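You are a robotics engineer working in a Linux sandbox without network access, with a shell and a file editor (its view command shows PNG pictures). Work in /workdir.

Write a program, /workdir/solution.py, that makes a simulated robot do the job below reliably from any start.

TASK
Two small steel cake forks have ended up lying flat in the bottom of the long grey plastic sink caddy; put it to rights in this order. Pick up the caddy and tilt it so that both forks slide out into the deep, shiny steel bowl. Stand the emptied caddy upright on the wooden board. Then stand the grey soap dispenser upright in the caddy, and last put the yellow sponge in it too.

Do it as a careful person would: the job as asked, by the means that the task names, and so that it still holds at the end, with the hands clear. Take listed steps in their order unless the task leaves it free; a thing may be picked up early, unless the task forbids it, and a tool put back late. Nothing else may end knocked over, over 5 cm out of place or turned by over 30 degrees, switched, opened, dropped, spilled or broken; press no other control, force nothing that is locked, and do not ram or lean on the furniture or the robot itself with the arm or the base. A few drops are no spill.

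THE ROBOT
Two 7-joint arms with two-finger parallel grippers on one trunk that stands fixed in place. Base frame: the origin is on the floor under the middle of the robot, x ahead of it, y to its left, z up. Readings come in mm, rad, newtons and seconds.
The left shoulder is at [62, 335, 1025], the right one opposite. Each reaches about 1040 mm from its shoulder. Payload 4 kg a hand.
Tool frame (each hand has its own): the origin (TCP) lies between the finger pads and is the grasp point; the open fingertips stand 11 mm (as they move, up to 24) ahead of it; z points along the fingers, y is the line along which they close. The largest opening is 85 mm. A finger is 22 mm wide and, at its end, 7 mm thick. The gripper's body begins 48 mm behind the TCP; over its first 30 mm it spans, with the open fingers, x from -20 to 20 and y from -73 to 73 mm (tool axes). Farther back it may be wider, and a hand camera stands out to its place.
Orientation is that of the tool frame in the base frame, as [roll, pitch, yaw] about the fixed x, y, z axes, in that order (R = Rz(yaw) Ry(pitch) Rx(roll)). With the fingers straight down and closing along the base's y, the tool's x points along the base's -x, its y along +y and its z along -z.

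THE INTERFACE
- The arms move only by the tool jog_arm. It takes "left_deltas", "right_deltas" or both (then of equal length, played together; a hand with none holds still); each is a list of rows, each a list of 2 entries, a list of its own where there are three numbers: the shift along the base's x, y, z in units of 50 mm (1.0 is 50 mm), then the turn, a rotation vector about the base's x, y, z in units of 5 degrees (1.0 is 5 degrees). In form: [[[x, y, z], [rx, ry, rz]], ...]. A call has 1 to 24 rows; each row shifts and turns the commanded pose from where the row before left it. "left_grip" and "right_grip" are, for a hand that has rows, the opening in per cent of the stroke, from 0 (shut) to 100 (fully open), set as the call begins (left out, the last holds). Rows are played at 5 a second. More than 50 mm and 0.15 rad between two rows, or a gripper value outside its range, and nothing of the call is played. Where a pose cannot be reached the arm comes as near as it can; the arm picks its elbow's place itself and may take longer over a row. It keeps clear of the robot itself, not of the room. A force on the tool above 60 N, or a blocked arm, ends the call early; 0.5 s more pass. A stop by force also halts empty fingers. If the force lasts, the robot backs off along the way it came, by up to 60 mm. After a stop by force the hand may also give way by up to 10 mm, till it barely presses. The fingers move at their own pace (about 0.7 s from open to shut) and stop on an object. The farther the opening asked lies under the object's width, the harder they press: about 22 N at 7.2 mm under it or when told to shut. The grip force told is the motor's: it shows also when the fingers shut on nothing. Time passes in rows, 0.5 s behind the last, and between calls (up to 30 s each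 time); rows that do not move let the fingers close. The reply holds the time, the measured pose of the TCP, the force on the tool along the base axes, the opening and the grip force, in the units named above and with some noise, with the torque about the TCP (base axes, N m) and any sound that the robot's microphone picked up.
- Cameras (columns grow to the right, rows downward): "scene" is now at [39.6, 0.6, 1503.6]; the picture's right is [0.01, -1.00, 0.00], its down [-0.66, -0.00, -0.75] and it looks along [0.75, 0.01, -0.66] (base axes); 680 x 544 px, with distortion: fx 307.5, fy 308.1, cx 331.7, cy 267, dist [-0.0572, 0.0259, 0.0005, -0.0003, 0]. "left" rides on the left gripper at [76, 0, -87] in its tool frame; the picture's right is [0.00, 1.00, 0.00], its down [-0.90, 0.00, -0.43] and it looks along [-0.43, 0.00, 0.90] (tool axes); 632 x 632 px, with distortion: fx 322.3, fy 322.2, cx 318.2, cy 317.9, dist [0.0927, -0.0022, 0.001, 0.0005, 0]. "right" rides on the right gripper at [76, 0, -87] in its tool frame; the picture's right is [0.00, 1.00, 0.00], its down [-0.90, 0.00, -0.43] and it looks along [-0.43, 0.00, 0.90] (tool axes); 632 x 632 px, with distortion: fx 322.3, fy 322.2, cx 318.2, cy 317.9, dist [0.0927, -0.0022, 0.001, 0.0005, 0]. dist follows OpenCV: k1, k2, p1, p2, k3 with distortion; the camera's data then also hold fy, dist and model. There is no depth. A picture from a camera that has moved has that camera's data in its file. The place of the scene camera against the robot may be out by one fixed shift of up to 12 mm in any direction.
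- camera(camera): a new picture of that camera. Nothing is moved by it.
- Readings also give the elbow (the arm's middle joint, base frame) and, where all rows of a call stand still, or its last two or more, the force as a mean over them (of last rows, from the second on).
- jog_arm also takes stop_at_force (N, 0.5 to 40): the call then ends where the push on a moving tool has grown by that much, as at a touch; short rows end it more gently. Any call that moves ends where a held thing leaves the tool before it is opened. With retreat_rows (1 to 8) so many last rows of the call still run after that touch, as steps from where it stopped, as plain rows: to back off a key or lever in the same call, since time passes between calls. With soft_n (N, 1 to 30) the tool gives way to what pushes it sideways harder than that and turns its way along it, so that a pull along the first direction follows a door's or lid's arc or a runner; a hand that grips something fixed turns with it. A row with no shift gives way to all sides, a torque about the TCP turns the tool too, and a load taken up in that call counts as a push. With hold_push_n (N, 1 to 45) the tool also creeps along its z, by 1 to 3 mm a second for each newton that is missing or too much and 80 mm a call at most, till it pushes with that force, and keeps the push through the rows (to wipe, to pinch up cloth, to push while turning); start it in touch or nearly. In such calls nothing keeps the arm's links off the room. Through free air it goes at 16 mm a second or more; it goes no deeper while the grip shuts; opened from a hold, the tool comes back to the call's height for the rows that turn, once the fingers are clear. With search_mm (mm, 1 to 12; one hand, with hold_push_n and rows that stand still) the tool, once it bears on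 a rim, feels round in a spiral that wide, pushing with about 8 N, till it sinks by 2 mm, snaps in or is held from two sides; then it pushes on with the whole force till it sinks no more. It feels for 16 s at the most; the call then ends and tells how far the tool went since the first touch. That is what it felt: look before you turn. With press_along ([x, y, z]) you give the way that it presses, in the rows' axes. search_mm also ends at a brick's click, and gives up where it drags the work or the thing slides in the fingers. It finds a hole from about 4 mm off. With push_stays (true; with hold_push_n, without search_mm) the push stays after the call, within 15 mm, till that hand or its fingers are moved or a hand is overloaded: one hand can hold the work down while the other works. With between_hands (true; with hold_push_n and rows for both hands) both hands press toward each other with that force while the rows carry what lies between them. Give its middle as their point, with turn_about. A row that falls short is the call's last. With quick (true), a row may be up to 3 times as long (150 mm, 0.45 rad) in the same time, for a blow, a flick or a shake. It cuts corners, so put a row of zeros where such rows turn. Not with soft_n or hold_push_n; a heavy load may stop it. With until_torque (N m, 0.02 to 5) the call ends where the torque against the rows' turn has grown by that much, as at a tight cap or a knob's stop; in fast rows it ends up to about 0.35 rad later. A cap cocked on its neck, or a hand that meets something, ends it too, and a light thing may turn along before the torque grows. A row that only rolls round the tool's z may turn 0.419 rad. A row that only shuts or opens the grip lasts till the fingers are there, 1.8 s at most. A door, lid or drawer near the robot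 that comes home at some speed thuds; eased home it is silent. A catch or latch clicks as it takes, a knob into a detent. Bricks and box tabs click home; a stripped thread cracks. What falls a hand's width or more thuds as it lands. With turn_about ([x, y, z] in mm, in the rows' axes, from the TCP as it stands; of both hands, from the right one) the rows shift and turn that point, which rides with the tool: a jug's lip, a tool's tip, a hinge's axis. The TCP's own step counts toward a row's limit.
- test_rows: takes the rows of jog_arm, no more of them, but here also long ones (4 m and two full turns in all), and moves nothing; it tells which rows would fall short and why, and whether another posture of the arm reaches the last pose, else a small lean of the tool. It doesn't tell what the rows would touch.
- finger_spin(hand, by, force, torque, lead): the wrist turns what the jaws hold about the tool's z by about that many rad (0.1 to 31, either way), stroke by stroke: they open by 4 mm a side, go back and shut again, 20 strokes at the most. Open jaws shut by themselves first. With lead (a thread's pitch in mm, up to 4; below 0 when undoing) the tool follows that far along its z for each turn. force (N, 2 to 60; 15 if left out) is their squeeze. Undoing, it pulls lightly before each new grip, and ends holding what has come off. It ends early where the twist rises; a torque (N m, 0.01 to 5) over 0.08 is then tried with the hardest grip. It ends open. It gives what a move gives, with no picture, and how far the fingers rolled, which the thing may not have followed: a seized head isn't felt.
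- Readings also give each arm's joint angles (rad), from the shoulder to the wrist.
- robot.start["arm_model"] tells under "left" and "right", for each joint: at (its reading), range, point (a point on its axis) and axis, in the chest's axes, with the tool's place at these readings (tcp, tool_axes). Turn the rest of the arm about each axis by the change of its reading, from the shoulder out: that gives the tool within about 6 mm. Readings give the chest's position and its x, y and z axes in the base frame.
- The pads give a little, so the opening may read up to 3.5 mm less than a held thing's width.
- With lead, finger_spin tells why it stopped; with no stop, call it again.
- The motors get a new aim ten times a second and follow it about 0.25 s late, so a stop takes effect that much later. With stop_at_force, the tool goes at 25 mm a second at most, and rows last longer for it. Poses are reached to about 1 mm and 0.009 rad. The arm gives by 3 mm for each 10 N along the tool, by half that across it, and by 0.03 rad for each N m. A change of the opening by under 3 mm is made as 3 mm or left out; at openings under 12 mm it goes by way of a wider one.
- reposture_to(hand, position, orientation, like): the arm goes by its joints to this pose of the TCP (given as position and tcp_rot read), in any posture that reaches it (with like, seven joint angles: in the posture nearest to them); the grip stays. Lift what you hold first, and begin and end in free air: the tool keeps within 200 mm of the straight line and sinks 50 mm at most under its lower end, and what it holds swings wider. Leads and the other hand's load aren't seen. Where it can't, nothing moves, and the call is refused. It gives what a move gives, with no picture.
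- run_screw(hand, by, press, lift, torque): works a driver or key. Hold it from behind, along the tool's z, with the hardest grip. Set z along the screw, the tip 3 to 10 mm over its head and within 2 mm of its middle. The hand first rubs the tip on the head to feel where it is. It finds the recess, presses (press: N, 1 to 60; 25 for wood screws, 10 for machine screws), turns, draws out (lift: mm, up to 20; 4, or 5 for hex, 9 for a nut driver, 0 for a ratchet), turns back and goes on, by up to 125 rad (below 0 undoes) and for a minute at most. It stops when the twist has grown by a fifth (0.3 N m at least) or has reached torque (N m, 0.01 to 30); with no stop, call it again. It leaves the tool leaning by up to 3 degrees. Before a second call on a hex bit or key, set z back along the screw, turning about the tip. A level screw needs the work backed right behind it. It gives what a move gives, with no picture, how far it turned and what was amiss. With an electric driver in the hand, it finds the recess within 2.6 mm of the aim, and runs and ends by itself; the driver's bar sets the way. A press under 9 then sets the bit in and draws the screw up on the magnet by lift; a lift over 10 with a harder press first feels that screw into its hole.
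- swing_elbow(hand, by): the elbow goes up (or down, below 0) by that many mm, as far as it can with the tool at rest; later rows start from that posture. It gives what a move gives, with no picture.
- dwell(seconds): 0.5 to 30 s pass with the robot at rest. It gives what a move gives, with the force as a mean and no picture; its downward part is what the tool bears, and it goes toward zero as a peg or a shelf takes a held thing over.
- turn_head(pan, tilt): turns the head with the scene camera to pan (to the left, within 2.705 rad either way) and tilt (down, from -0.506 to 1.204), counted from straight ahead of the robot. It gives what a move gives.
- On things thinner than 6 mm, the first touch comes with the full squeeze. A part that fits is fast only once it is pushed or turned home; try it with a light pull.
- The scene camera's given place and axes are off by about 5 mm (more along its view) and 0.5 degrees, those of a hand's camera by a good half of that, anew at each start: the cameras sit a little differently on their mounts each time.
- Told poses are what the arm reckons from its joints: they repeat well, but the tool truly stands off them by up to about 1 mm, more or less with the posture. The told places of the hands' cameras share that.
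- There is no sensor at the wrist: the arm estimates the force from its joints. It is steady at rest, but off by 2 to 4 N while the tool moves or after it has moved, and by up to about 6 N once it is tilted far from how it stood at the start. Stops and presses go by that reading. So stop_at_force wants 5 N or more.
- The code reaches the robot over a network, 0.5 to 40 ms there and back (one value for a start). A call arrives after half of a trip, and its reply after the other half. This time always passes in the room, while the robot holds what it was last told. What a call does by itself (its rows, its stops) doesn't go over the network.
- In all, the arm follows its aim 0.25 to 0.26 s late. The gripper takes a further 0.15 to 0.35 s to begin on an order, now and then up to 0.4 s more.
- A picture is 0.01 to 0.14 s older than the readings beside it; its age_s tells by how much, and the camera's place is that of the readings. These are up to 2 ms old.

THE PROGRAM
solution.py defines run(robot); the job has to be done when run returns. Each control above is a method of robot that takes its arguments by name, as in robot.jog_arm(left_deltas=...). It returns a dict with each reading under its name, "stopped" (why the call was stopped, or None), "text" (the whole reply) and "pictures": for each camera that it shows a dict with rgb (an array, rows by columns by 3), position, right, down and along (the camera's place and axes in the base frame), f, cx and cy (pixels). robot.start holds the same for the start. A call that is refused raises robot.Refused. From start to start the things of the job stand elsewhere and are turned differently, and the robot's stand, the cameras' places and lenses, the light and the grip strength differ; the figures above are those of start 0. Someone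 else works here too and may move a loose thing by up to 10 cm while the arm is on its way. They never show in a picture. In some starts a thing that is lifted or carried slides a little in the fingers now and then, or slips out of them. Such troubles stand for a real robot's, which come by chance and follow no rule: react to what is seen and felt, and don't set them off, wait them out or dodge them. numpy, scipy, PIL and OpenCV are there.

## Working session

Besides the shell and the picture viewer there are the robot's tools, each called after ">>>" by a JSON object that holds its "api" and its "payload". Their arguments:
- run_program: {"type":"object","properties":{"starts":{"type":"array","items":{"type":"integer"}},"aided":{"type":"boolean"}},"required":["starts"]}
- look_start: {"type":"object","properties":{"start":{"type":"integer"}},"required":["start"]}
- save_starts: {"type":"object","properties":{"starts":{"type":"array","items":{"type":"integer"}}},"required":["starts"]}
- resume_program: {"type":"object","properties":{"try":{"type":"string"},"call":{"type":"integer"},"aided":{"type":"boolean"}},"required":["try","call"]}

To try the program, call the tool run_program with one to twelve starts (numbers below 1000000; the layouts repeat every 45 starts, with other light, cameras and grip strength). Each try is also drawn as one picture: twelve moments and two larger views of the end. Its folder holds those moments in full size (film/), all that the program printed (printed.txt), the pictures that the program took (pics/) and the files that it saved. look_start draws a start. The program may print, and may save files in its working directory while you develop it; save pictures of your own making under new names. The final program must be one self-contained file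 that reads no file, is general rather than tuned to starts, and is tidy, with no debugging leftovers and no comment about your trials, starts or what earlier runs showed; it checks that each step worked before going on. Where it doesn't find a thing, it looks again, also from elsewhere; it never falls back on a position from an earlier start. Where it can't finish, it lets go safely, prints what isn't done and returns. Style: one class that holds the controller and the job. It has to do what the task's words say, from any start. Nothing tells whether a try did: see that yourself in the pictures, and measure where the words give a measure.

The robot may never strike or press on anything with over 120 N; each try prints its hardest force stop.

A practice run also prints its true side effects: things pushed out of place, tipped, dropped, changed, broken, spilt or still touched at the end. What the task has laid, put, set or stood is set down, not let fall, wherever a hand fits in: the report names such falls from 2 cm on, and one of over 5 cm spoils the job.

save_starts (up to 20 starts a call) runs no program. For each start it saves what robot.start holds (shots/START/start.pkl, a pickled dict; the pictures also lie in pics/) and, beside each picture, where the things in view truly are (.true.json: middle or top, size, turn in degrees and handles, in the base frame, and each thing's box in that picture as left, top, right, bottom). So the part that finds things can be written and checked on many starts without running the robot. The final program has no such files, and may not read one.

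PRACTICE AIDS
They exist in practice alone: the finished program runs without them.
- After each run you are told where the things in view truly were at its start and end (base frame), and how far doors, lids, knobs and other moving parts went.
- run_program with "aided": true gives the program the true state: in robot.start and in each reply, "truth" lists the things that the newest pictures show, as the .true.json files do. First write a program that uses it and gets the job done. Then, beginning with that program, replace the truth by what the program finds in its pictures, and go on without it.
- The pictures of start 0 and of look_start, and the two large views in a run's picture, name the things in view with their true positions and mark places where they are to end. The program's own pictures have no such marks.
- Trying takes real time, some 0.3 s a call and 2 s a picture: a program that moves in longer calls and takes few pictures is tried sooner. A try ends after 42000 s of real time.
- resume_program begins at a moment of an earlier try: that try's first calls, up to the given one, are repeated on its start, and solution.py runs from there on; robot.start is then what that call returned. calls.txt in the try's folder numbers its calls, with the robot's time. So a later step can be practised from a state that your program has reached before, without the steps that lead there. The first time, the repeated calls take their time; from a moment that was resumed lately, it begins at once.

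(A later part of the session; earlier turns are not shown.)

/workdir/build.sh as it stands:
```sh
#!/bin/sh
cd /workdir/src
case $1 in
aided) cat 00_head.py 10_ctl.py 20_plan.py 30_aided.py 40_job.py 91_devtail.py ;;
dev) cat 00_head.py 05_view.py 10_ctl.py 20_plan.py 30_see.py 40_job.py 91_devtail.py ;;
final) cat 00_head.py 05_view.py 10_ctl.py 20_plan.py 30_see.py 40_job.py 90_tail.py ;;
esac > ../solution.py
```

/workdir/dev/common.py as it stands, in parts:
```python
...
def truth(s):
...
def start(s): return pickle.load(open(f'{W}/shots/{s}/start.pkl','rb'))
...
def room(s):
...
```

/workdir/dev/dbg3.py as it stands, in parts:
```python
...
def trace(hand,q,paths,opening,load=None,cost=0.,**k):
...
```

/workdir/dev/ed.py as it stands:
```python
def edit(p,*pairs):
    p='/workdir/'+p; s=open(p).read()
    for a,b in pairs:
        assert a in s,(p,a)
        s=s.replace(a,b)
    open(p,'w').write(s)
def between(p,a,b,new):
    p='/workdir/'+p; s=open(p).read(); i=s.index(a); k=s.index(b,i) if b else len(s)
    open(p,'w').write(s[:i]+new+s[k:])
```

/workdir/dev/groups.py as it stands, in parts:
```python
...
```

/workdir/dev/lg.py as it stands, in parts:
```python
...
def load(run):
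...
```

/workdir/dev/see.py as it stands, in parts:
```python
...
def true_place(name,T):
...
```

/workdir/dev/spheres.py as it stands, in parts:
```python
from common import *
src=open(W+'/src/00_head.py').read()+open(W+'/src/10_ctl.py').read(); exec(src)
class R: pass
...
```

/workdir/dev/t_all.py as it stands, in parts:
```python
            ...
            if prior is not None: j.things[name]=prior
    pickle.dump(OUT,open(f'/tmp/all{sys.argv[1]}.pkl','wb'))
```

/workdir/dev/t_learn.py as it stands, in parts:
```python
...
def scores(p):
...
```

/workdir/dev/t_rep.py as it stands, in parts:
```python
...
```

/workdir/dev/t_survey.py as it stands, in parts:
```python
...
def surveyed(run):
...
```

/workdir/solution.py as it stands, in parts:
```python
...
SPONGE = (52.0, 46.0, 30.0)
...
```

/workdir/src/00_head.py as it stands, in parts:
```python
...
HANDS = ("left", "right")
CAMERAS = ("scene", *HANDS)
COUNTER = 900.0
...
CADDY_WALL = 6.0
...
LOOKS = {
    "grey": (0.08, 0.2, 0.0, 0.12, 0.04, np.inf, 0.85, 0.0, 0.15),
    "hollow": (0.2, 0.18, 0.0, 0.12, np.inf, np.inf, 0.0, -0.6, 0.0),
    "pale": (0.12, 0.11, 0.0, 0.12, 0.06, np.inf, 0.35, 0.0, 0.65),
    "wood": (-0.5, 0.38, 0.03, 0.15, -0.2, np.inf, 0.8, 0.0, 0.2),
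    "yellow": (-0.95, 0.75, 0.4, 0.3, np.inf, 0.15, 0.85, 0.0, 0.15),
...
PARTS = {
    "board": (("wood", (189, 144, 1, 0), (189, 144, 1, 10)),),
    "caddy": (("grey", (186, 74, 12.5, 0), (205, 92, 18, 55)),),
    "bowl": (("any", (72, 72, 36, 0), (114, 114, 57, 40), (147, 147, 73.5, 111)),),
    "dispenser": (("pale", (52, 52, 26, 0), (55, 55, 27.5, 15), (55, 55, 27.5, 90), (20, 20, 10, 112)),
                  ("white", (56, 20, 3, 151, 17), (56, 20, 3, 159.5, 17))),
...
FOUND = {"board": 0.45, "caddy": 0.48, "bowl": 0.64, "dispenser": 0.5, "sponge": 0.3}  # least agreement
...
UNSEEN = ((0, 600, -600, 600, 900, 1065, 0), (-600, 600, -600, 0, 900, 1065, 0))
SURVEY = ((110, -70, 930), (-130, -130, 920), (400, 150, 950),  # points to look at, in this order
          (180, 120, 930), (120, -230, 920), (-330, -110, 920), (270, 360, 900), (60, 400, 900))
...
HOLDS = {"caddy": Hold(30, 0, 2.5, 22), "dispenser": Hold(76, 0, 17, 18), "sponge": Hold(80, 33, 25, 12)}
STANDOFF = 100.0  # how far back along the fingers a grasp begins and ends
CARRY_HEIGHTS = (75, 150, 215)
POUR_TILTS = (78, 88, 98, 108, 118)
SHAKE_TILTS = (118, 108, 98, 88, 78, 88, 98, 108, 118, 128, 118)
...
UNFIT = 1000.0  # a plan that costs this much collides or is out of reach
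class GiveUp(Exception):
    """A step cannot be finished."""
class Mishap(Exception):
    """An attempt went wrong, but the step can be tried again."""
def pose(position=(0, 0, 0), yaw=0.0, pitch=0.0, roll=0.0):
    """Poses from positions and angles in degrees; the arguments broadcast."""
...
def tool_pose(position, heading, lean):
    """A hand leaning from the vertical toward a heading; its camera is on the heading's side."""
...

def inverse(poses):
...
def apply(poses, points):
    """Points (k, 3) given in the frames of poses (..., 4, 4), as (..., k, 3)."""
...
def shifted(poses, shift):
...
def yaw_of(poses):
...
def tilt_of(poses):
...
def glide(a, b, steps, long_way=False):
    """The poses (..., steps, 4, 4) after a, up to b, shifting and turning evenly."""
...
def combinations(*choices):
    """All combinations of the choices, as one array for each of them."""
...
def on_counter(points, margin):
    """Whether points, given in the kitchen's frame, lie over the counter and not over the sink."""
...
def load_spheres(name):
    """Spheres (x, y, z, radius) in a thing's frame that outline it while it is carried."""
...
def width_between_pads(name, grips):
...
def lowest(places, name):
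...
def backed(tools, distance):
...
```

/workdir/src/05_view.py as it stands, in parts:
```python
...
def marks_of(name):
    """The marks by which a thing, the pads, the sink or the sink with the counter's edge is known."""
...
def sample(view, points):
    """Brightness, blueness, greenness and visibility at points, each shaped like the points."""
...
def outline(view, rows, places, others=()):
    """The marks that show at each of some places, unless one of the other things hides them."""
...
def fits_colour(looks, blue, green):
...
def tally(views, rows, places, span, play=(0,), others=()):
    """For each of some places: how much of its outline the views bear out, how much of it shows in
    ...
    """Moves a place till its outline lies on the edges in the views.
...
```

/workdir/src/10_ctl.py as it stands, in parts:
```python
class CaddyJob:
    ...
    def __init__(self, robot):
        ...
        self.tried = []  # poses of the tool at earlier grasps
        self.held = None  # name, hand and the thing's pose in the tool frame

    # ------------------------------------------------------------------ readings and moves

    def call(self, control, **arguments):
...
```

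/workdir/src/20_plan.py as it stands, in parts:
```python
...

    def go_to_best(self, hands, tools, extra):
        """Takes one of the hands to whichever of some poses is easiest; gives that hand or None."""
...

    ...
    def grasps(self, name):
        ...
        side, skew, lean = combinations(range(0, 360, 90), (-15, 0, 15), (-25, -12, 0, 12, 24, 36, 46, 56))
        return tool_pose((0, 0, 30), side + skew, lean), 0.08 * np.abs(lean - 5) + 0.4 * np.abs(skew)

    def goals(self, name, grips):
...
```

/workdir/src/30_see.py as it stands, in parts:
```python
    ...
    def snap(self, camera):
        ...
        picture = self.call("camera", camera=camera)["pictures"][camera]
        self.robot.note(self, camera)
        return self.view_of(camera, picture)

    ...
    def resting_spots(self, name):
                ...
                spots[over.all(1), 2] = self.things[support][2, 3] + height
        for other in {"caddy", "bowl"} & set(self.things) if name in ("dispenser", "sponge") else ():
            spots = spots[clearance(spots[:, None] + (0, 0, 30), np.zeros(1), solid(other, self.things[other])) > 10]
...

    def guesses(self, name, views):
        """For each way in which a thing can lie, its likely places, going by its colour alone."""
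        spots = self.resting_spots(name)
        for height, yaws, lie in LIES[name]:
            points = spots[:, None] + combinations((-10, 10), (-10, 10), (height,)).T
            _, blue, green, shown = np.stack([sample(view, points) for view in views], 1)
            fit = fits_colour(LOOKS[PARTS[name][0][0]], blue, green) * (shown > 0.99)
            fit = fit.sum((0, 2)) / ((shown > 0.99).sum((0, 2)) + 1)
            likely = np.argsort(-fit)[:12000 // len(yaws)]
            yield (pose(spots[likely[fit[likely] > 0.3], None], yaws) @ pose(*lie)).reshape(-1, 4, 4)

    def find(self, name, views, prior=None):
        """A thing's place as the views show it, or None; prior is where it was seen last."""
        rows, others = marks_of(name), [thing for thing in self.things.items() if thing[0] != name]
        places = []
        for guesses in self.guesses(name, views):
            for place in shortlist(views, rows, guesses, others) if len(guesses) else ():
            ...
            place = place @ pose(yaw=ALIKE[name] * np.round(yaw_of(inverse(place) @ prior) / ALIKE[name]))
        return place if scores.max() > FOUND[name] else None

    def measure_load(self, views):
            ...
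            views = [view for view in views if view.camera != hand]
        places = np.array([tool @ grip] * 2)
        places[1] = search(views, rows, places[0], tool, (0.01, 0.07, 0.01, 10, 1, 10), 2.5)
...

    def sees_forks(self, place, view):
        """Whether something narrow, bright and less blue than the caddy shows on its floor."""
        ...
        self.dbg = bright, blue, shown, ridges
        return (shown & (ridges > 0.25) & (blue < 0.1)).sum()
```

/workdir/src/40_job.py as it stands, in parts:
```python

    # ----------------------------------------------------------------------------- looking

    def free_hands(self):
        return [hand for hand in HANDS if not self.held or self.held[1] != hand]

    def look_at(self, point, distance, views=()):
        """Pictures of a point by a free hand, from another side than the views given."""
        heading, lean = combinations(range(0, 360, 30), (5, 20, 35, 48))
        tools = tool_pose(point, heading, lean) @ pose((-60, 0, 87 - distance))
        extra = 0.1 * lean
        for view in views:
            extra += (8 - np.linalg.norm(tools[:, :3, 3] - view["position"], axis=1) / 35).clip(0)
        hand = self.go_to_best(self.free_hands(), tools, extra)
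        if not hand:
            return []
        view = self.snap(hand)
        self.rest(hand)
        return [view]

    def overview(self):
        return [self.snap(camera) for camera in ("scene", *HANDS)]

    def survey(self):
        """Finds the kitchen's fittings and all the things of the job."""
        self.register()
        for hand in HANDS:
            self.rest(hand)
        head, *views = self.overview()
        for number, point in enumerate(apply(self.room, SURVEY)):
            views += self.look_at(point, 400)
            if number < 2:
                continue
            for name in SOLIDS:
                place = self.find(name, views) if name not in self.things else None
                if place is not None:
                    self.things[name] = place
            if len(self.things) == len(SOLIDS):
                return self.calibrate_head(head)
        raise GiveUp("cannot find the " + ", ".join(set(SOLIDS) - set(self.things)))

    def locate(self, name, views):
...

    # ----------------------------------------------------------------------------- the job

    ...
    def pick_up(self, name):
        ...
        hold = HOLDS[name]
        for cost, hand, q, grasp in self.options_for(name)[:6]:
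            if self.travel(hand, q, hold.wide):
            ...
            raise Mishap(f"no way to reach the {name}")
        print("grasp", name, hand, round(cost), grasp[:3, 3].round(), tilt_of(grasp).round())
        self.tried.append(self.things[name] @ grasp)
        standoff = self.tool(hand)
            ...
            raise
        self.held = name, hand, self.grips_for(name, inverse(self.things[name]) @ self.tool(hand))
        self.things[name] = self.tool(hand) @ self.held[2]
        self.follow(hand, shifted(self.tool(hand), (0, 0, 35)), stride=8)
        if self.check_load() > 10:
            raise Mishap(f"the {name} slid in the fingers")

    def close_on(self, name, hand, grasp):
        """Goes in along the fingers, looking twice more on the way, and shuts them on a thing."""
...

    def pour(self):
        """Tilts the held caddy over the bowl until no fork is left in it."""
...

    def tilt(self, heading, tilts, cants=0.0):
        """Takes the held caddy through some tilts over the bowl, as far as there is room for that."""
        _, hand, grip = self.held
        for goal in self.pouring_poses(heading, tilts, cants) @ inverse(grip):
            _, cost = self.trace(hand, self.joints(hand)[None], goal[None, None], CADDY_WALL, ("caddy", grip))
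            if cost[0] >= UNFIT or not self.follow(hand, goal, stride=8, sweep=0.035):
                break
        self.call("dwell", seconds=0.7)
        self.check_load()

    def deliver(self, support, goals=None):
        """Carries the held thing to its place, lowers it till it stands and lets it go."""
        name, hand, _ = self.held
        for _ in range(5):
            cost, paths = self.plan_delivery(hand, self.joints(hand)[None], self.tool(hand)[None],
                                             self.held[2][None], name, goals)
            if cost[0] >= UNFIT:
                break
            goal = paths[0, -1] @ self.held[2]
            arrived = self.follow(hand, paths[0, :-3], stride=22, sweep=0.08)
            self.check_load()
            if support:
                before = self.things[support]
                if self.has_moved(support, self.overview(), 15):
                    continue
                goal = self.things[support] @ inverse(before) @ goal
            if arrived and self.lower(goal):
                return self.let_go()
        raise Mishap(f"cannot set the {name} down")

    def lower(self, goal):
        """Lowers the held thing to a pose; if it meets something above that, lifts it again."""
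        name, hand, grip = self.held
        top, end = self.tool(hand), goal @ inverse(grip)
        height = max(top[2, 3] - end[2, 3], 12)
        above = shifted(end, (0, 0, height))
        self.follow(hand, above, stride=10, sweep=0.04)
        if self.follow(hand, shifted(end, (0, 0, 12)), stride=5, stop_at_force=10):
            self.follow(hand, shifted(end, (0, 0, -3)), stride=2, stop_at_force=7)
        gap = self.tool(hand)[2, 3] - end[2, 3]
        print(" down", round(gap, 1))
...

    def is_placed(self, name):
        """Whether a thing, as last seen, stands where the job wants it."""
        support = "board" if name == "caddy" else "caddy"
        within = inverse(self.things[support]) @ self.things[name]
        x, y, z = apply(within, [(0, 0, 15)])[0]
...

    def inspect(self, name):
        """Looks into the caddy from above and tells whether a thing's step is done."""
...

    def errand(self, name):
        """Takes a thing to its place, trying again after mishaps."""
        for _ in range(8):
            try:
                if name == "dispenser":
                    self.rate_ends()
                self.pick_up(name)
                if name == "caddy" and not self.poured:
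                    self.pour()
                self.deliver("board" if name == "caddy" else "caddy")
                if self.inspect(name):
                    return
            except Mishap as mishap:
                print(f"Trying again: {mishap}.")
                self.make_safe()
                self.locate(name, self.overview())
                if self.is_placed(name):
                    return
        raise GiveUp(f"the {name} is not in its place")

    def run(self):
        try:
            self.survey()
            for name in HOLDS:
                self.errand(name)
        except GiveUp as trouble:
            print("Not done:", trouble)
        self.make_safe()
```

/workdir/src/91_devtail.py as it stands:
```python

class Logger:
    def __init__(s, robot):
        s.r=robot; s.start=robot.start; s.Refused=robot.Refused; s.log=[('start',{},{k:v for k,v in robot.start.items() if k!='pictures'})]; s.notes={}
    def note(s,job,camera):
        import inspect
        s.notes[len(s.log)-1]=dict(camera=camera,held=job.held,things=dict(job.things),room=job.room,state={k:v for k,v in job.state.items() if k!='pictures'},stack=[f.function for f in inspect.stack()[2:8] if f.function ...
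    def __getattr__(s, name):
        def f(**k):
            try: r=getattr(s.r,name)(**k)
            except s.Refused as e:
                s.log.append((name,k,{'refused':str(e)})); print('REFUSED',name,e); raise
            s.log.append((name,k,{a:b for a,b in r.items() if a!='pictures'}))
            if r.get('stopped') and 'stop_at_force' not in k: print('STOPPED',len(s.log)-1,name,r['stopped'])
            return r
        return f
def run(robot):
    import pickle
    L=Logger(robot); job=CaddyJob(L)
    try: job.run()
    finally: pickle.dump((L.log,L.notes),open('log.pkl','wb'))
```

View /workdir/pics/z.png

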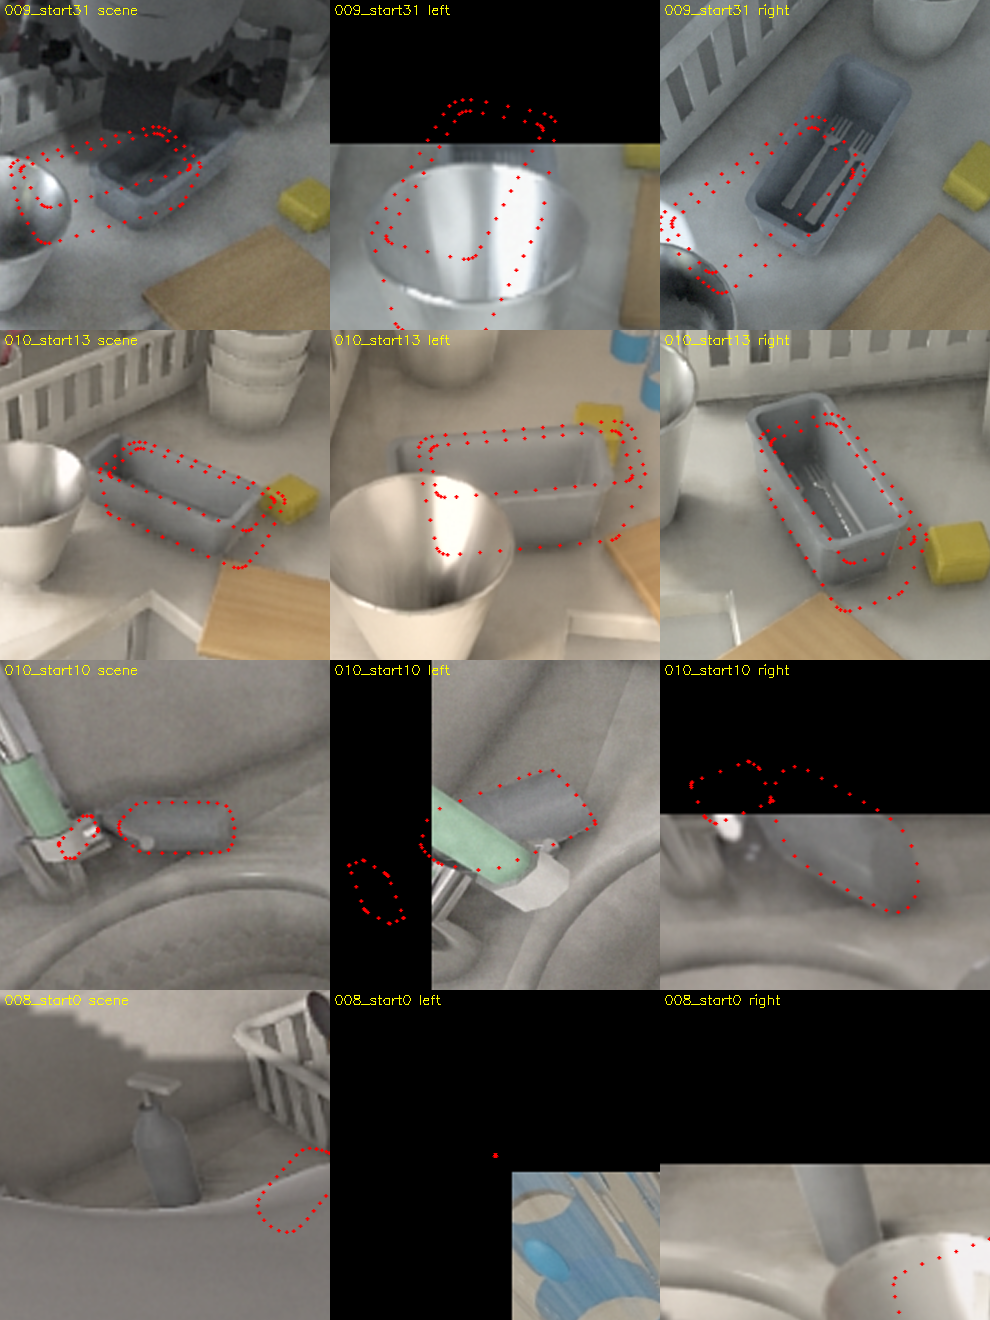

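```bash
cd /workdir/dev && python - <<'EOF'
from ed import *
edit('src/30_see.py',
("""        spots = self.resting_spots(name)
        for height""","""        spots, look = self.resting_spots(name), LOOKS[PARTS[name][0][0]]
        for height"""),
("""            fit = fits_colour(LOOKS[PARTS[name][0][0]], blue, green) * (shown > 0.99)
""","""            unlike_counter = (blue / look[4] + green / look[5]).clip(0, 2.5)
            fit = fits_colour(look, blue, green) * (0.5 + 0.2 * unlike_counter) * (shown > 0.99)
"""),
("fit[likely] > 0.3","fit[likely] > 0.2"))
EOF
cat > t_nop.py <<'EOF'
from t_survey import *
H={'caddy':27.5,'dispenser':62.5,'sponge':15,'bowl':55.5,'board':6}
OUT=[]
for run in RUNS[int(sys.argv[1])::2]:
    j,G,out0=surveyed(run); T0=list(truth(j.s%45).values())
    for name in PARTS:
        P,S=j.info[name]; C=apply(P,[(0,0,H[name])])[:,0]; c=apply(true_place(name,T0),[(0,0,H[name])])[0]; d=np.linalg.norm(C-c,axis=1)
        OUT.append(dict(run=run,i=0,kd='survey',name=name,e=C[S.argmax()]-c,s=S.max(),sfalse=S[d>25].max(initial=0)))
    n_err=0
    for j,kd,out,n in G:
        if kd not in('inspect','errand','locate'): continue
        n_err+=kd=='errand'
        if kd=='errand' and n_err>2: continue
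        views=[o[0] for o in out]; T=[t for o in out[::-1] for t in o[2]]
        for name in ('caddy','dispenser'):
            t=[t for t in T if t['name']==NAMES[name] and 'centre' in t]
            if not t: continue
            c=np.array(t[0]['centre']); prior=j.things.pop(name,None); j.dbg=None; j.find(name,views)
            if j.dbg is not None:
                P,S=j.dbg; C=apply(P,[(0,0,H[name])])[:,0]; d=np.linalg.norm(C-c,axis=1)
                OUT.append(dict(run=run,i=out[0][3],kd=kd,name=name,e=C[S.argmax()]-c,s=S.max(),sfalse=S[d>25].max(initial=0)))
            if prior is not None: j.things[name]=prior
    pickle.dump(OUT,open(f'/tmp/all{sys.argv[1]}.pkl','wb'))
EOF
export OMP_NUM_THREADS=1; (nohup python t_nop.py 0 > /tmp/all0.log 2>&1 &); (nohup python t_nop.py 1 > /tmp/all1.log 2>&1 &); sleep 2
python - <<'EOF'
from common import *
log,notes=pickle.load(open('/workdir/runs/010_start10/log.pkl','rb'))
print([k for k in log[77][2] if k!='truth'])
for s in (0,1,2,3,4,5,16,30): 
    st=pickle.load(open(f'/workdir/shots/{s}/start.pkl','rb')); print(s,st['head pan, tilt'],list(st['pictures']['scene'].keys()) if s==0 else '')
EOF
```

```text
['stopped', 'text', 'taken']
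0 [0.007, 0.724] ['position', 'right', 'down', 'along', 'f', 'cx', 'cy', 'fy', 'dist', 'model', 'age_s', 'rgb']
1 [-0.717, 0.801] 
2 [0.054, 0.717] 
3 [-0.688, 0.789] 
4 [-0.749, 0.794] 
5 [-0.038, 0.635] 
16 [-0.866, 0.824] 
30 [-0.829, 0.623] 
```

```bash
cd /workdir/dev && cp ../src/40_job.py /tmp/40_job_old.py && python - <<'EOF'
from ed import *
between('src/40_job.py','\n    # ----------------------------------------------------------------------------- looking','    # ----------------------------------------------------------------------------- the job','''
    # ----------------------------------------------------------------------------- looking

    def look_at(self, point, distance, views=()):
        """Views of a point by a free hand, from another side than the views given: one or none."""
        heading, lean = combinations(range(0, 360, 30), (5, 20, 35, 48))
        tools = tool_pose(point, heading, lean) @ pose((-60, 0, 87 - distance))
        extra = 0.1 * lean
        for view in views:
            extra += (8 - np.linalg.norm(tools[:, :3, 3] - view.frame[:3, 3], axis=1) / 35).clip(0)
        hand = self.go_to_best([hand for hand in HANDS if not self.held or self.held[1] != hand], tools, extra)
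        if not hand:
            return []
        view = self.snap(hand)
        self.rest(hand)
        return [view]

    def overview(self):
        return [self.snap(camera) for camera in CAMERAS]

    def register(self):
        """Finds the kitchen's frame with the head's camera, looking round if it has to."""
        self.room = self.find_room(self.view_of("scene", self.robot.start["pictures"]["scene"]))
        if self.room is not None:
            return
        for pan in (0.0, -0.6, 0.6, -1.2, 1.2):
            self.call("turn_head", pan=pan, tilt=0.75)
            self.room = self.find_room(self.snap("scene"))
            if self.room is not None:
                x, y, _ = apply(self.room, SURVEY)[0]
                self.call("turn_head", pan=float(np.arctan2(y, x)), tilt=0.75)
                return
        raise GiveUp("cannot find the counter")

    def survey(self):
        """Measures the cameras' mounts, the kitchen's frame and the places of all the things."""
        self.register()
        for hand in HANDS:
            self.rest(hand)
        head, *views = self.overview()
        for point in apply(self.room, SURVEY[:3]):
            views += self.look_at(point, 400)
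        for hand in HANDS:
            self.calibrate_hand([view for view in views if view.camera == hand])
        self.room = refine(views, marks_of("room"), self.room, self.room, (0, 0, 0.02, 15, 15, 0),
                           (25, 18, 12, 8, 5, 4))
        for name in PARTS:
            self.locate(name, views)
        self.calibrate_head(head)
        pump = apply(self.things["dispenser"], [(0, 0, 155)])
        if not any(sample(view, pump)[3] > 0.99 for view in views):
            self.locate("dispenser", self.look_at(pump[0] - (0, 0, 60), 400) + views)

    def locate(self, name, views):
        """Brings a thing's place up to date, with more pictures if these do not show it."""
        prior = self.things.pop(name, None)
        points = list(apply(self.room, SURVEY))
        if prior is not None:
            points = [apply(prior, [(0, 0, 40)])[0]] * 2 + points
        place, looks = self.find(name, views, prior), []
        while place is None and points:
            looks += self.look_at(points.pop(0), 400, looks)
            place = self.find(name, looks[-2:], prior) if looks else None
        if place is None:
            raise GiveUp(f"cannot find the {name}")
        self.things[name] = place

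    def has_moved(self, name, views, tolerance):
        """Locates a thing anew, unless it is hidden, and tells whether it is off its old place."""
        before = self.things[name]
        if self.is_in_sight(name, views):
            self.locate(name, views)
        corners = combinations((-40, 40), (-20, 20), (0,)).T if name != "bowl" else [(0, 0, 0)]
        return np.linalg.norm(apply(self.things[name], corners) - apply(before, corners), axis=1).max() > tolerance

    def review(self, place):
        """Looks at a place from close by and locates the things anew; gives the close views."""
        close = self.look_at(apply(place, [(0, 0, 40)])[0], 330)
        views = close + self.overview()
        for name in PARTS:
            if name not in self.things or self.is_in_sight(name, views):
                self.locate(name, views)
        return close

    def is_holding(self, name, hand):
        return self.opening(hand) > HOLDS[name].least and self.state[hand + "_grip_force"] > 2

    def check_load(self):
        """Makes sure that the thing is still well held and measures how; gives the views taken."""
        name, hand, grip = self.held
        if not self.is_holding(name, hand):
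            self.held = None
            del self.things[name]
            self.withdraw(hand, width_between_pads(name, grip) + HOLDS[name].release)
            raise Mishap(f"the {name} slipped out")
        views = self.overview()
        self.held = name, hand, self.measure_load(views)
        self.things[name] = self.tool(hand) @ self.held[2]
        narrowed, self.width = self.width - self.opening(hand), self.opening(hand)
        if narrowed > 8 or np.linalg.norm((inverse(self.held[2]) - inverse(grip))[:3, 3]) > 20:
            raise Mishap(f"the {name} slid in the fingers")
        return views

''')
between('src/40_job.py','        self.held = name, hand, self.grips_for(name, inverse(self.things[name])','    def close_on','''        self.held = name, hand, self.grips_for(name, inverse(self.things[name]) @ self.tool(hand))
        self.origin, self.width = self.tool(hand) @ self.held[2], self.opening(hand)
        self.follow(hand, shifted(self.tool(hand), (0, 0, 35)), stride=8)
        self.check_load()

''')
between('src/40_job.py','    def pour(self):','    def tilt(','''    def carry(self, path):
        """Takes the held thing up and then across, but no farther once it stirs in the fingers."""
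        name, hand, _ = self.held
        return all(self.follow(hand, leg, stride=22, sweep=0.08) and self.is_holding(name, hand)
                   and abs(self.opening(hand) - self.width) < 3 for leg in (self.tool(hand), path[:3], path[3:]))

    def pour(self):
        """Tilts the held caddy over the bowl until no fork is left in it."""
        _, hand, _ = self.held
        for _ in range(5):
            cost, paths, headings = self.plan_pour(
                hand, self.joints(hand)[None], self.tool(hand)[None], self.held[2][None])
            if cost[0] >= UNFIT:
                raise Mishap("no way to the bowl")
            arrived = self.carry(paths[0, :-1])
            if not self.has_moved("bowl", self.check_load(), 20) and arrived:
                break
        else:
            raise Mishap("cannot bring the caddy to the bowl")
        self.tilt(headings[0], POUR_TILTS[:2])
        self.poured = self.tilt(headings[0], POUR_TILTS[2:])
        away_from_fingers = 1 if inverse(self.held[2])[1, 3] > 0 else -1
        for cant in (20, 10, -15, 0):
            cants = cant * away_from_fingers * np.hanning(len(SHAKE_TILTS)) ** 0.3
            self.poured = self.poured or self.tilt(headings[0], SHAKE_TILTS, cants)
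        if not self.poured:
            raise Mishap("the forks stay in the caddy")

''')
between('src/40_job.py','    def tilt(','    def is_placed','''    def tilt(self, heading, tilts, cants=0.0):
        """Tilts the caddy over the bowl, as far as there is room; tells whether that emptied it."""
        _, hand, grip = self.held
        for goal in self.pouring_poses(heading, tilts, cants) @ inverse(grip):
            _, cost = self.trace(hand, self.joints(hand)[None], goal[None, None], CADDY_WALL, ("caddy", grip))
            if cost[0] >= UNFIT or not self.follow(hand, goal, stride=8, sweep=0.035):
                break
        self.call("dwell", seconds=0.7)
        view = self.check_load()[CAMERAS.index(hand)]
        return tilt_of(self.things["caddy"]) > 85 and not self.sees_forks(self.things["caddy"], view)

    def deliver(self, support, goals=None):
        """Carries the held thing to its place, lowers it till it stands and lets it go."""
        name, hand, _ = self.held
        for attempt in range(5):
            cost, paths = self.plan_delivery(hand, self.joints(hand)[None], self.tool(hand)[None],
                                             self.held[2][None], name, goals)
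            if cost[0] >= UNFIT:
                break
            goal = paths[0, -1] @ self.held[2]
            arrived = self.carry(paths[0, :-3])
            views = self.check_load()
            if support:
                before = self.things[support]
                if self.has_moved(support, views, 15):
                    continue
                goal = self.things[support] @ inverse(before) @ goal
            if arrived and self.lower(goal, 14 + 4 * attempt):
                return self.let_go(goal)
        raise Mishap(f"cannot set the {name} down")

    def lower(self, goal, slack):
        """Lowers the held thing till it stands; if that is over slack mm early, lifts it again."""
        name, hand, grip = self.held
        end = goal @ inverse(grip)
        above = shifted(end, (0, 0, max(self.tool(hand)[2, 3] - end[2, 3], 12)))
        self.follow(hand, above, stride=10, sweep=0.04)
        if self.follow(hand, shifted(end, (0, 0, 12)), stride=5, stop_at_force=10):
            self.follow(hand, shifted(end, (0, 0, -8)), stride=2, stop_at_force=7)
        gap = self.tool(hand)[2, 3] - end[2, 3]
        print(" down", round(gap, 1))
        if gap < slack:
            return True
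        self.follow(hand, above, stride=10)
        self.check_load()
        return False

    def let_go(self, place):
        """Opens the fingers round the held thing, which stands at a place, and backs them away."""
        name, hand, grip = self.held
        self.things[name], self.held = place, None
        self.grip(hand, width_between_pads(name, grip) + HOLDS[name].release)
        self.follow(hand, backed(self.tool(hand), STANDOFF), stride=15)

    def withdraw(self, hand, opening):
        """Opens an empty hand and backs it away along its fingers, as far as there is room."""
        self.grip(hand, opening)
        for goal in glide(self.tool(hand), backed(self.tool(hand), STANDOFF), 4):
            _, cost = self.trace(hand, self.joints(hand)[None], goal[None, None], opening, absent=("unseen",))
            if cost[0] >= UNFIT or not self.follow(hand, goal, stride=15):
                break

    def put_back(self):
        """Sets the held thing down where it came from, or else on the counter nearby."""
        name, hand, grip = self.held
        offset = (self.tool(hand) @ grip - self.origin)[:3, 3]
        if np.hypot(*offset[:2]) < 30 and (offset[2] < 8 or self.lower(self.origin, np.inf)):
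            return self.let_go(self.origin)
        x, y, yaw = combinations(range(-120, 121, 60), range(-120, 121, 60), range(0, 360, 30))
        places = pose(np.c_[x, y, 0 * x + COUNTER] + self.origin[:3, 3] * (1, 1, 0), yaw_of(self.origin) + yaw)
        feet = apply(inverse(self.room) @ places, load_spheres(name)[:, :3])
        self.deliver(None, (places, np.hypot(x, y) / 20 + UNFIT * ~on_counter(feet, 30).all(1), ()))

    def make_safe(self):
        """Sets down what is held and takes both hands away."""
        try:
            if self.held:
                self.put_back()
        except Mishap:
            if self.held:
                name, hand, grip = self.held
                drop = lowest(self.tool(hand) @ grip, name) - COUNTER
                self.follow(hand, shifted(self.tool(hand), (0, 0, -drop)), stride=5, stop_at_force=7)
                self.let_go(self.tool(hand) @ grip)
        for hand in HANDS:
            self.rest(hand)

''')
between('src/40_job.py','    def inspect(self, name):',None,'''    def errand(self, name):
        """Takes a thing to its place and looks whether it is there, trying again after mishaps."""
        for _ in range(8):
            self.origin = self.things[name]
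            try:
                if name == "dispenser":
                    self.rate_ends()
                self.pick_up(name)
                if name == "caddy" and not self.poured:
                    self.pour()
                self.deliver("board" if name == "caddy" else "caddy")
            except Mishap as mishap:
                print(f"Trying again: {mishap}.")
                self.make_safe()
            close = self.review(self.things.get(name, self.origin))
            if name == "caddy" and any(self.sees_forks(self.things[name], view) for view in close):
                self.poured = False
            if self.is_placed(name):
                return
        raise GiveUp(f"the {name} is not in its place")

    def run(self):
        try:
            self.survey()
            for name in HOLDS:
                self.errand(name)
            for name in HOLDS:
                if not self.is_placed(name):
                    raise GiveUp(f"the {name} did not stay in its place")
        except GiveUp as trouble:
            print("Not done:", trouble)
        if self.room is not None:
            self.make_safe()
''')
edit('src/10_ctl.py',("""        self.held = None  # name, hand and the thing's pose in the tool frame
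""","""        self.held = None  # name, hand and the thing's pose in the tool frame
        self.origin = None  # where that thing was picked up
        self.width = 0.0  # the opening of the fingers round it, when last checked
"""))
edit('src/00_head.py',("(400, 150, 950),  #","(470, 150, 990),  #"))
EOF
grep -n "unseen\|surroundings" ../src/*.py
```

```text
../src/20_plan.py:11:    def surroundings(self, hand):
../src/20_plan.py:16:        unseen = UNSEEN if len(self.things) < len(SOLIDS) else ()
../src/20_plan.py:17:        return np.concatenate([blocks(self.room, FITTINGS + unseen), blocks(pose(), [*TRUNK, *bulky])])
../src/20_plan.py:53:        fixed = self.surroundings(hand)
../src/20_plan.py:68:        fixed = self.surroundings(hand)
../src/20_plan.py:119:                cost = self.strain(hand, q, self.opening(hand), self.surroundings(hand)) + extra[index]
../src/20_plan.py:207:        rough = self.crowding(apply(ends, spheres[:, :3]), spheres[:, 3], self.surroundings(hand),
../src/40_job.py:263:            _, cost = self.trace(hand, self.joints(hand)[None], goal[None, None], opening, absent=("unseen",))
```

```bash
cd /workdir/dev && for i in $(seq 1 50); do pgrep -f t_nop.py >/dev/null || break; sleep 10; done; cat /tmp/all0.log /tmp/all1.log | tail -5; OMP_NUM_THREADS=1 python t_rep.py | sed 's/_start/s/g' | cut -c1-230
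python - <<'EOF'
from ed import *
between('src/40_job.py','    def locate(self, name, views):','    def is_holding','''    def update(self, name, views):
        """Brings a thing's place up to date if the views show it; tells whether they do."""
        place = self.find(name, views, self.things.get(name))
        if place is not None:
            self.things[name] = place
        return place is not None

    def locate(self, name, views):
        """Like update, but looks again, first near the old place and then all over the counter."""
        if self.update(name, views):
            return
        prior, looks = self.things.pop(name, None), []
        near = [apply(prior, [(0, 0, 40)])[0]] * 2 if prior is not None else []
        for number, point in enumerate([*near, *apply(self.room, SURVEY)]):
            looks += self.look_at(point, 400, looks)
            place = self.find(name, looks[-2:], prior if number < len(near) else None) if looks else None
            if place is not None:
                self.things[name] = place
                return
        raise GiveUp(f"cannot find the {name}")

    def has_moved(self, name, views, tolerance):
        """Whether a thing is off the place where it was last seen, as far as the views can tell."""
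        corners = combinations((-40, 40), (-20, 20), (0,)).T if name != "bowl" else [(0, 0, 0)]
        before = apply(self.things[name], corners)
        if not self.update(name, views) and self.is_in_sight(name, views):
            raise Mishap(f"the {name} is no longer there")
        return np.linalg.norm(apply(self.things[name], corners) - before, axis=1).max() > tolerance

    def review(self, name):
        """Looks at a thing from close by and brings all places up to date; gives the close views."""
        close = self.look_at(apply(self.things.get(name, self.origin), [(0, 0, 40)])[0], 330)
        views = close + self.overview()
        for other in PARTS:
            needed = other in (name, SUPPORTS[name]) or other == "bowl" and not self.poured
            (self.locate if needed else self.update)(other, views)
        return close

''')
edit('src/40_job.py',
("""            del self.things[name]
            self.withdraw(hand, width_between_pads(name, grip) + HOLDS[name].release)
""","""            self.grip(hand, width_between_pads(name, grip) + HOLDS[name].release)
            self.creep(hand, glide(self.tool(hand), backed(self.tool(hand), STANDOFF), 4), 15, absent=(name,))
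            del self.things[name]
"""),
("""        for goal in self.pouring_poses(heading, tilts, cants) @ inverse(grip):
            _, cost = self.trace(hand, self.joints(hand)[None], goal[None, None], CADDY_WALL, ("caddy", grip))
            if cost[0] >= UNFIT or not self.follow(hand, goal, stride=8, sweep=0.035):
                break
""","""        self.creep(hand, self.pouring_poses(heading, tilts, cants) @ inverse(grip), 8, load=("caddy", grip))
"""),
("hand = self.go_to_best([hand for hand in HANDS if not self.held or self.held[1] != hand], tools, extra)","hand = self.go_to_best(HANDS, tools, extra)"),
("by a free hand, from","by a hand, from"),
("""self.deliver("board" if name == "caddy" else "caddy")""","self.deliver(SUPPORTS[name])"),
("close = self.review(self.things.get(name, self.origin))","close = self.review(name)"),
("""        support = "board" if name == "caddy" else "caddy"
        within = inverse(self.things[support]) @""","""        within = inverse(self.things[SUPPORTS[name]]) @"""),
)
between('src/40_job.py','    def withdraw(','    def put_back','')
edit('src/20_plan.py',("    def go_to_best(",'''    def creep(self, hand, goals, stride, **scene):
        """Takes a hand through some poses, one by one, as far as there is room for that."""
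        for goal in goals:
            _, cost = self.trace(hand, self.joints(hand)[None], goal[None, None], self.opening(hand), **scene)
            if cost[0] >= UNFIT or not self.follow(hand, goal, stride, stride / 230):
                break

    def go_to_best('''))
edit('src/00_head.py',("STANDOFF = 100.0",'SUPPORTS = {"caddy": "board", "dispenser": "caddy", "sponge": "caddy"}  # where each thing is to end\nSTANDOFF = 100.0'))
edit('src/30_see.py',
('''    def guesses(self, name, views):
        """For each way in which a thing can lie, its likely places, going by its colour alone."""
        spots, look = self.resting_spots(name), LOOKS[PARTS[name][0][0]]
''','''    def guesses(self, name, views, prior):
        """For each way in which a thing can lie, its likely places, going by its colour alone."""
        spots, look = self.resting_spots(name), LOOKS[PARTS[name][0][0]]
        if prior is not None:
            spots = spots[np.linalg.norm(spots[:, :2] - prior[:2, 3], axis=1) < 140]
'''),
("self.guesses(name, views):","self.guesses(name, views, prior):"),
('''"""A thing's place as the views show it, or None; prior is where it was seen last."""''','''"""A thing's place as the views show it, or None; with a prior place, only near that."""'''),
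("""        return place if scores.max() > FOUND[name] else None
""","""        stays = prior is not None and np.linalg.norm((place - prior)[:3, 3]) < 6
        return place if scores.max() > FOUND[name] - 0.1 * stays else None

    def is_in_sight(self, name, views):
        \"\"\"Whether most of a thing, at the place where it was last seen, would show in a view.\"\"\"
        others = [thing for thing in self.things.items() if thing[0] != name]
        lines = [outline(view, marks_of(name), self.things[name][None], others) for view in views]
        return any(np.average((sample(view, line.points)[3] > 0.99) & line.clear, weights=line.length) > 0.7
                   for view, line in zip(views, lines))
"""))
between('src/30_see.py','        places = np.array([tool @ grip] * 2)','    def sees_forks','''        down = tool[:3, :3] @ (tool[2, :3] * (-1, 0, -1))
        places = pose(np.outer(range(0, 72, 6), down)) @ tool @ grip
        good, seen, _ = tally(views, rows, places, 3, (-3, 3))
        places = np.array([places[0], *(search(views, rows, places[k], tool, (0.01, 0.07, 0.01, 10, 1, 10), 2.5)
                                        for k in sorted({0, (good - 0.3 * seen).argmax()}))])
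        good, seen, _ = tally(views, rows, places, 2.5, (-1.5, 1.5))
        self.dbg = places, good, seen
        merit = good - 0.3 * seen
        merit[0] += 5 + 0.05 * seen[0]
        return inverse(tool) @ places[merit.argmax()]

''')
edit('src/30_see.py',("return (shown & (ridges > 0.25) & (blue < 0.1)).sum()","self.fk = (shown & (ridges > 0.25) & (blue < 0.1)).sum()\n        return (shown & (ridges > 0.25) & (blue < 0.1)).sum() > 220"))
EOF
```

```text
errand caddy 25 found 25 err [2.8 5.5 5.8] s [0.59 0.61 0.63] false 0.44 [] miss []
errand dispenser 25 found 24 err [2.5 5.1 5.4] s [0.45 0.53 0.6 ] false 0.48 [] miss [('010s10', 85)]
inspect caddy 55 found 54 err [ 1.5  2.3 17.5] s [0.39 0.61 0.68] false 0.62 [('010s5', 167)] miss [('010s2', 138)]
inspect dispenser 55 found 49 err [1.7 3.6 6.4] s [0.31 0.46 0.6 ] false 0.56 [] miss [('008s0', 56), ('010s10', 60), ('008s19', 58)]
survey board 24 found 24 err [1.6 2.9 3.8] s [0.75 0.77 0.79] false 0.44 [] miss []
survey bowl 24 found 24 err [2.2 3.6 5. ] s [0.81 0.83 0.85] false 0.6 [] miss []
survey caddy 24 found 24 err [1.8 3.5 4.2] s [0.53 0.57 0.63] false 0.44 [] miss []
survey dispenser 24 found 24 err [2.  2.9 4.6] s [0.56 0.58 0.66] false 0.49 [] miss []
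survey sponge 24 found 24 err [2.1 3.6 4.9] s [0.69 0.74 0.77] false 0.28 [] miss []
```

```bash
cd /workdir/dev && python - <<'EOF'
from ed import *
edit('src/20_plan.py',
("""        return tool_pose((0, 0, 30), side + skew, lean), 0.08 * np.abs(lean - 5) + 0.4 * np.abs(skew)
""","""        on_edge = tilt_of(self.things[name]) > 20
        top = pose((0, SPONGE[1] / 2, SPONGE[2] / 2), roll=-90) if on_edge else pose((0, 0, SPONGE[2]))
        return (top @ tool_pose((0, 0, 0), side + skew, lean),
                0.08 * np.abs(lean - 5) + 0.4 * np.abs(skew) + UNFIT * on_edge * (side % 180 == 0))
"""))
edit('src/40_job.py',
("""        print("grasp", name, hand, round(cost), grasp[:3, 3].round(), tilt_of(grasp).round())
""",""),("for cost, hand, q, grasp in self.options_for","for _, hand, q, grasp in self.options_for"),
("""        gap = self.tool(hand)[2, 3] - end[2, 3]
        print(" down", round(gap, 1))
        if gap < slack:""","""        if self.tool(hand)[2, 3] - end[2, 3] < slack:"""))
edit('src/30_see.py',("        self.robot.note(self, camera)\n",""))
open('/workdir/src/91_devtail.py','w').write('''
class Logger:
    def __init__(s, robot):
        s.r=robot; s.start=robot.start; s.Refused=robot.Refused; s.log=[('start',{},{k:v for k,v in robot.start.items() if k!='pictures'})]; s.notes={}; s.events=[]
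    def __getattr__(s, name):
        def f(**k):
            try: r=getattr(s.r,name)(**k)
            except s.Refused as e:
                s.log.append((name,k,{'refused':str(e)})); print('REFUSED',name,str(e)[:80]); raise
            s.log.append((name,k,{a:b for a,b in r.items() if a!='pictures'}))
            if r.get('stopped') and 'stop_at_force' not in k: print('STOPPED',len(s.log)-1,name,r['stopped'][:70])
            return r
        return f
class DevJob(CaddyJob):
    def ev(s,kind,**k):
        import time
        s.robot.events.append(dict(k,kind=kind,call=len(s.robot.log)-1,cpu=time.process_time()))
    def snap(s,camera):
        import inspect
        v=super().snap(camera); L=s.robot; v.call=len(L.log)-1
        L.notes[v.call]=dict(camera=camera,held=s.held,things=dict(s.things),room=s.room,mounts=dict(s.mounts),tint=np.median(s.tints[camera],axis=0) if s.tints[camera] else 0,state={k:v for k,v in s.state.items() if k!='pictures'},stack=[f.function for f in inspect.stack()[1:8] if f.function[0]!='<'])
        return v
    def find(s,name,views,prior=None):
        s.dbg=None; p=super().find(name,views,prior); s.ev('find',name=name,views=[v.call for v in views],prior=prior,p=p,dbg=s.dbg,things=dict(s.things)); return p
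    def measure_load(s,views):
        g=super().measure_load(views); t=s.tool(s.held[1]); s.ev('load',name=s.held[0],views=[v.call for v in views],prior=t@s.held[2],p=t@g,tool=t,dbg=s.dbg,w=s.opening(s.held[1])); return g
    def sees_forks(s,place,view):
        r=super().sees_forks(place,view); s.ev('forks',views=[view.call],p=place,n=s.fk); return r
    def options_for(s,name):
        o=super().options_for(name); s.ev('options',name=name,best=[(c,h,g) for c,h,_,g in o[:1]],n=len(o)); return o
    def lower(s,goal,slack):
        _,hand,grip=s.held; r=super().lower(goal,slack); s.ev('lower',gap=(s.tool(hand)@grip-goal)[2,3],ok=r); return r
def run(robot):
    import pickle
    L=Logger(robot); job=DevJob(L)
    try: job.run()
    finally:
        pickle.dump((L.log,L.notes),open('log.pkl','wb')); pickle.dump(L.events,open('events.pkl','wb'))
''')
EOF
cd /workdir && ./build.sh dev && python -c "
import ast;ast.parse(open('solution.py').read())" && python -m pyflakes solution.py 2>/dev/null | head; sed -n 1,125p src/40_job.py | tail -50
```

```text
        """Whether a thing is off the place where it was last seen, as far as the views can tell."""
        corners = combinations((-40, 40), (-20, 20), (0,)).T if name != "bowl" else [(0, 0, 0)]
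        before = apply(self.things[name], corners)
        if not self.update(name, views) and self.is_in_sight(name, views):
            raise Mishap(f"the {name} is no longer there")
        return np.linalg.norm(apply(self.things[name], corners) - before, axis=1).max() > tolerance

    def review(self, name):
        """Looks at a thing from close by and brings all places up to date; gives the close views."""
        close = self.look_at(apply(self.things.get(name, self.origin), [(0, 0, 40)])[0], 330)
        views = close + self.overview()
        for other in PARTS:
            needed = other in (name, SUPPORTS[name]) or other == "bowl" and not self.poured
            (self.locate if needed else self.update)(other, views)
        return close

    def is_holding(self, name, hand):
        return self.opening(hand) > HOLDS[name].least and self.state[hand + "_grip_force"] > 2

    def check_load(self):
        """Makes sure that the thing is still well held and measures how; gives the views taken."""
        name, hand, grip = self.held
        if not self.is_holding(name, hand):
            self.held = None
            self.grip(hand, width_between_pads(name, grip) + HOLDS[name].release)
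            self.creep(hand, glide(self.tool(hand), backed(self.tool(hand), STANDOFF), 4), 15, absent=(name,))
            del self.things[name]
            raise Mishap(f"the {name} slipped out")
        views = self.overview()
        self.held = name, hand, self.measure_load(views)
        self.things[name] = self.tool(hand) @ self.held[2]
        narrowed, self.width = self.width - self.opening(hand), self.opening(hand)
        if narrowed > 8 or np.linalg.norm((inverse(self.held[2]) - inverse(grip))[:3, 3]) > 20:
            raise Mishap(f"the {name} slid in the fingers")
        return views

    # ----------------------------------------------------------------------------- the job

    @staticmethod
    def grips_for(name, grasps):
        """The thing's poses in the tool frame; the caddy's x points away from the hand."""
        grips = inverse(grasps)
        return grips @ pose(yaw=180.0 * (grasps[..., 0, 3] > 0)) if name == "caddy" else grips

    def options_for(self, name):
        def onward(hand, q, tools, grasps):
            if name == "caddy" and not self.poured:
                return self.plan_pour(hand, q, tools, self.grips_for(name, grasps))[0]
            return self.plan_delivery(hand, q, tools, self.grips_for(name, grasps), name)[0]
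```

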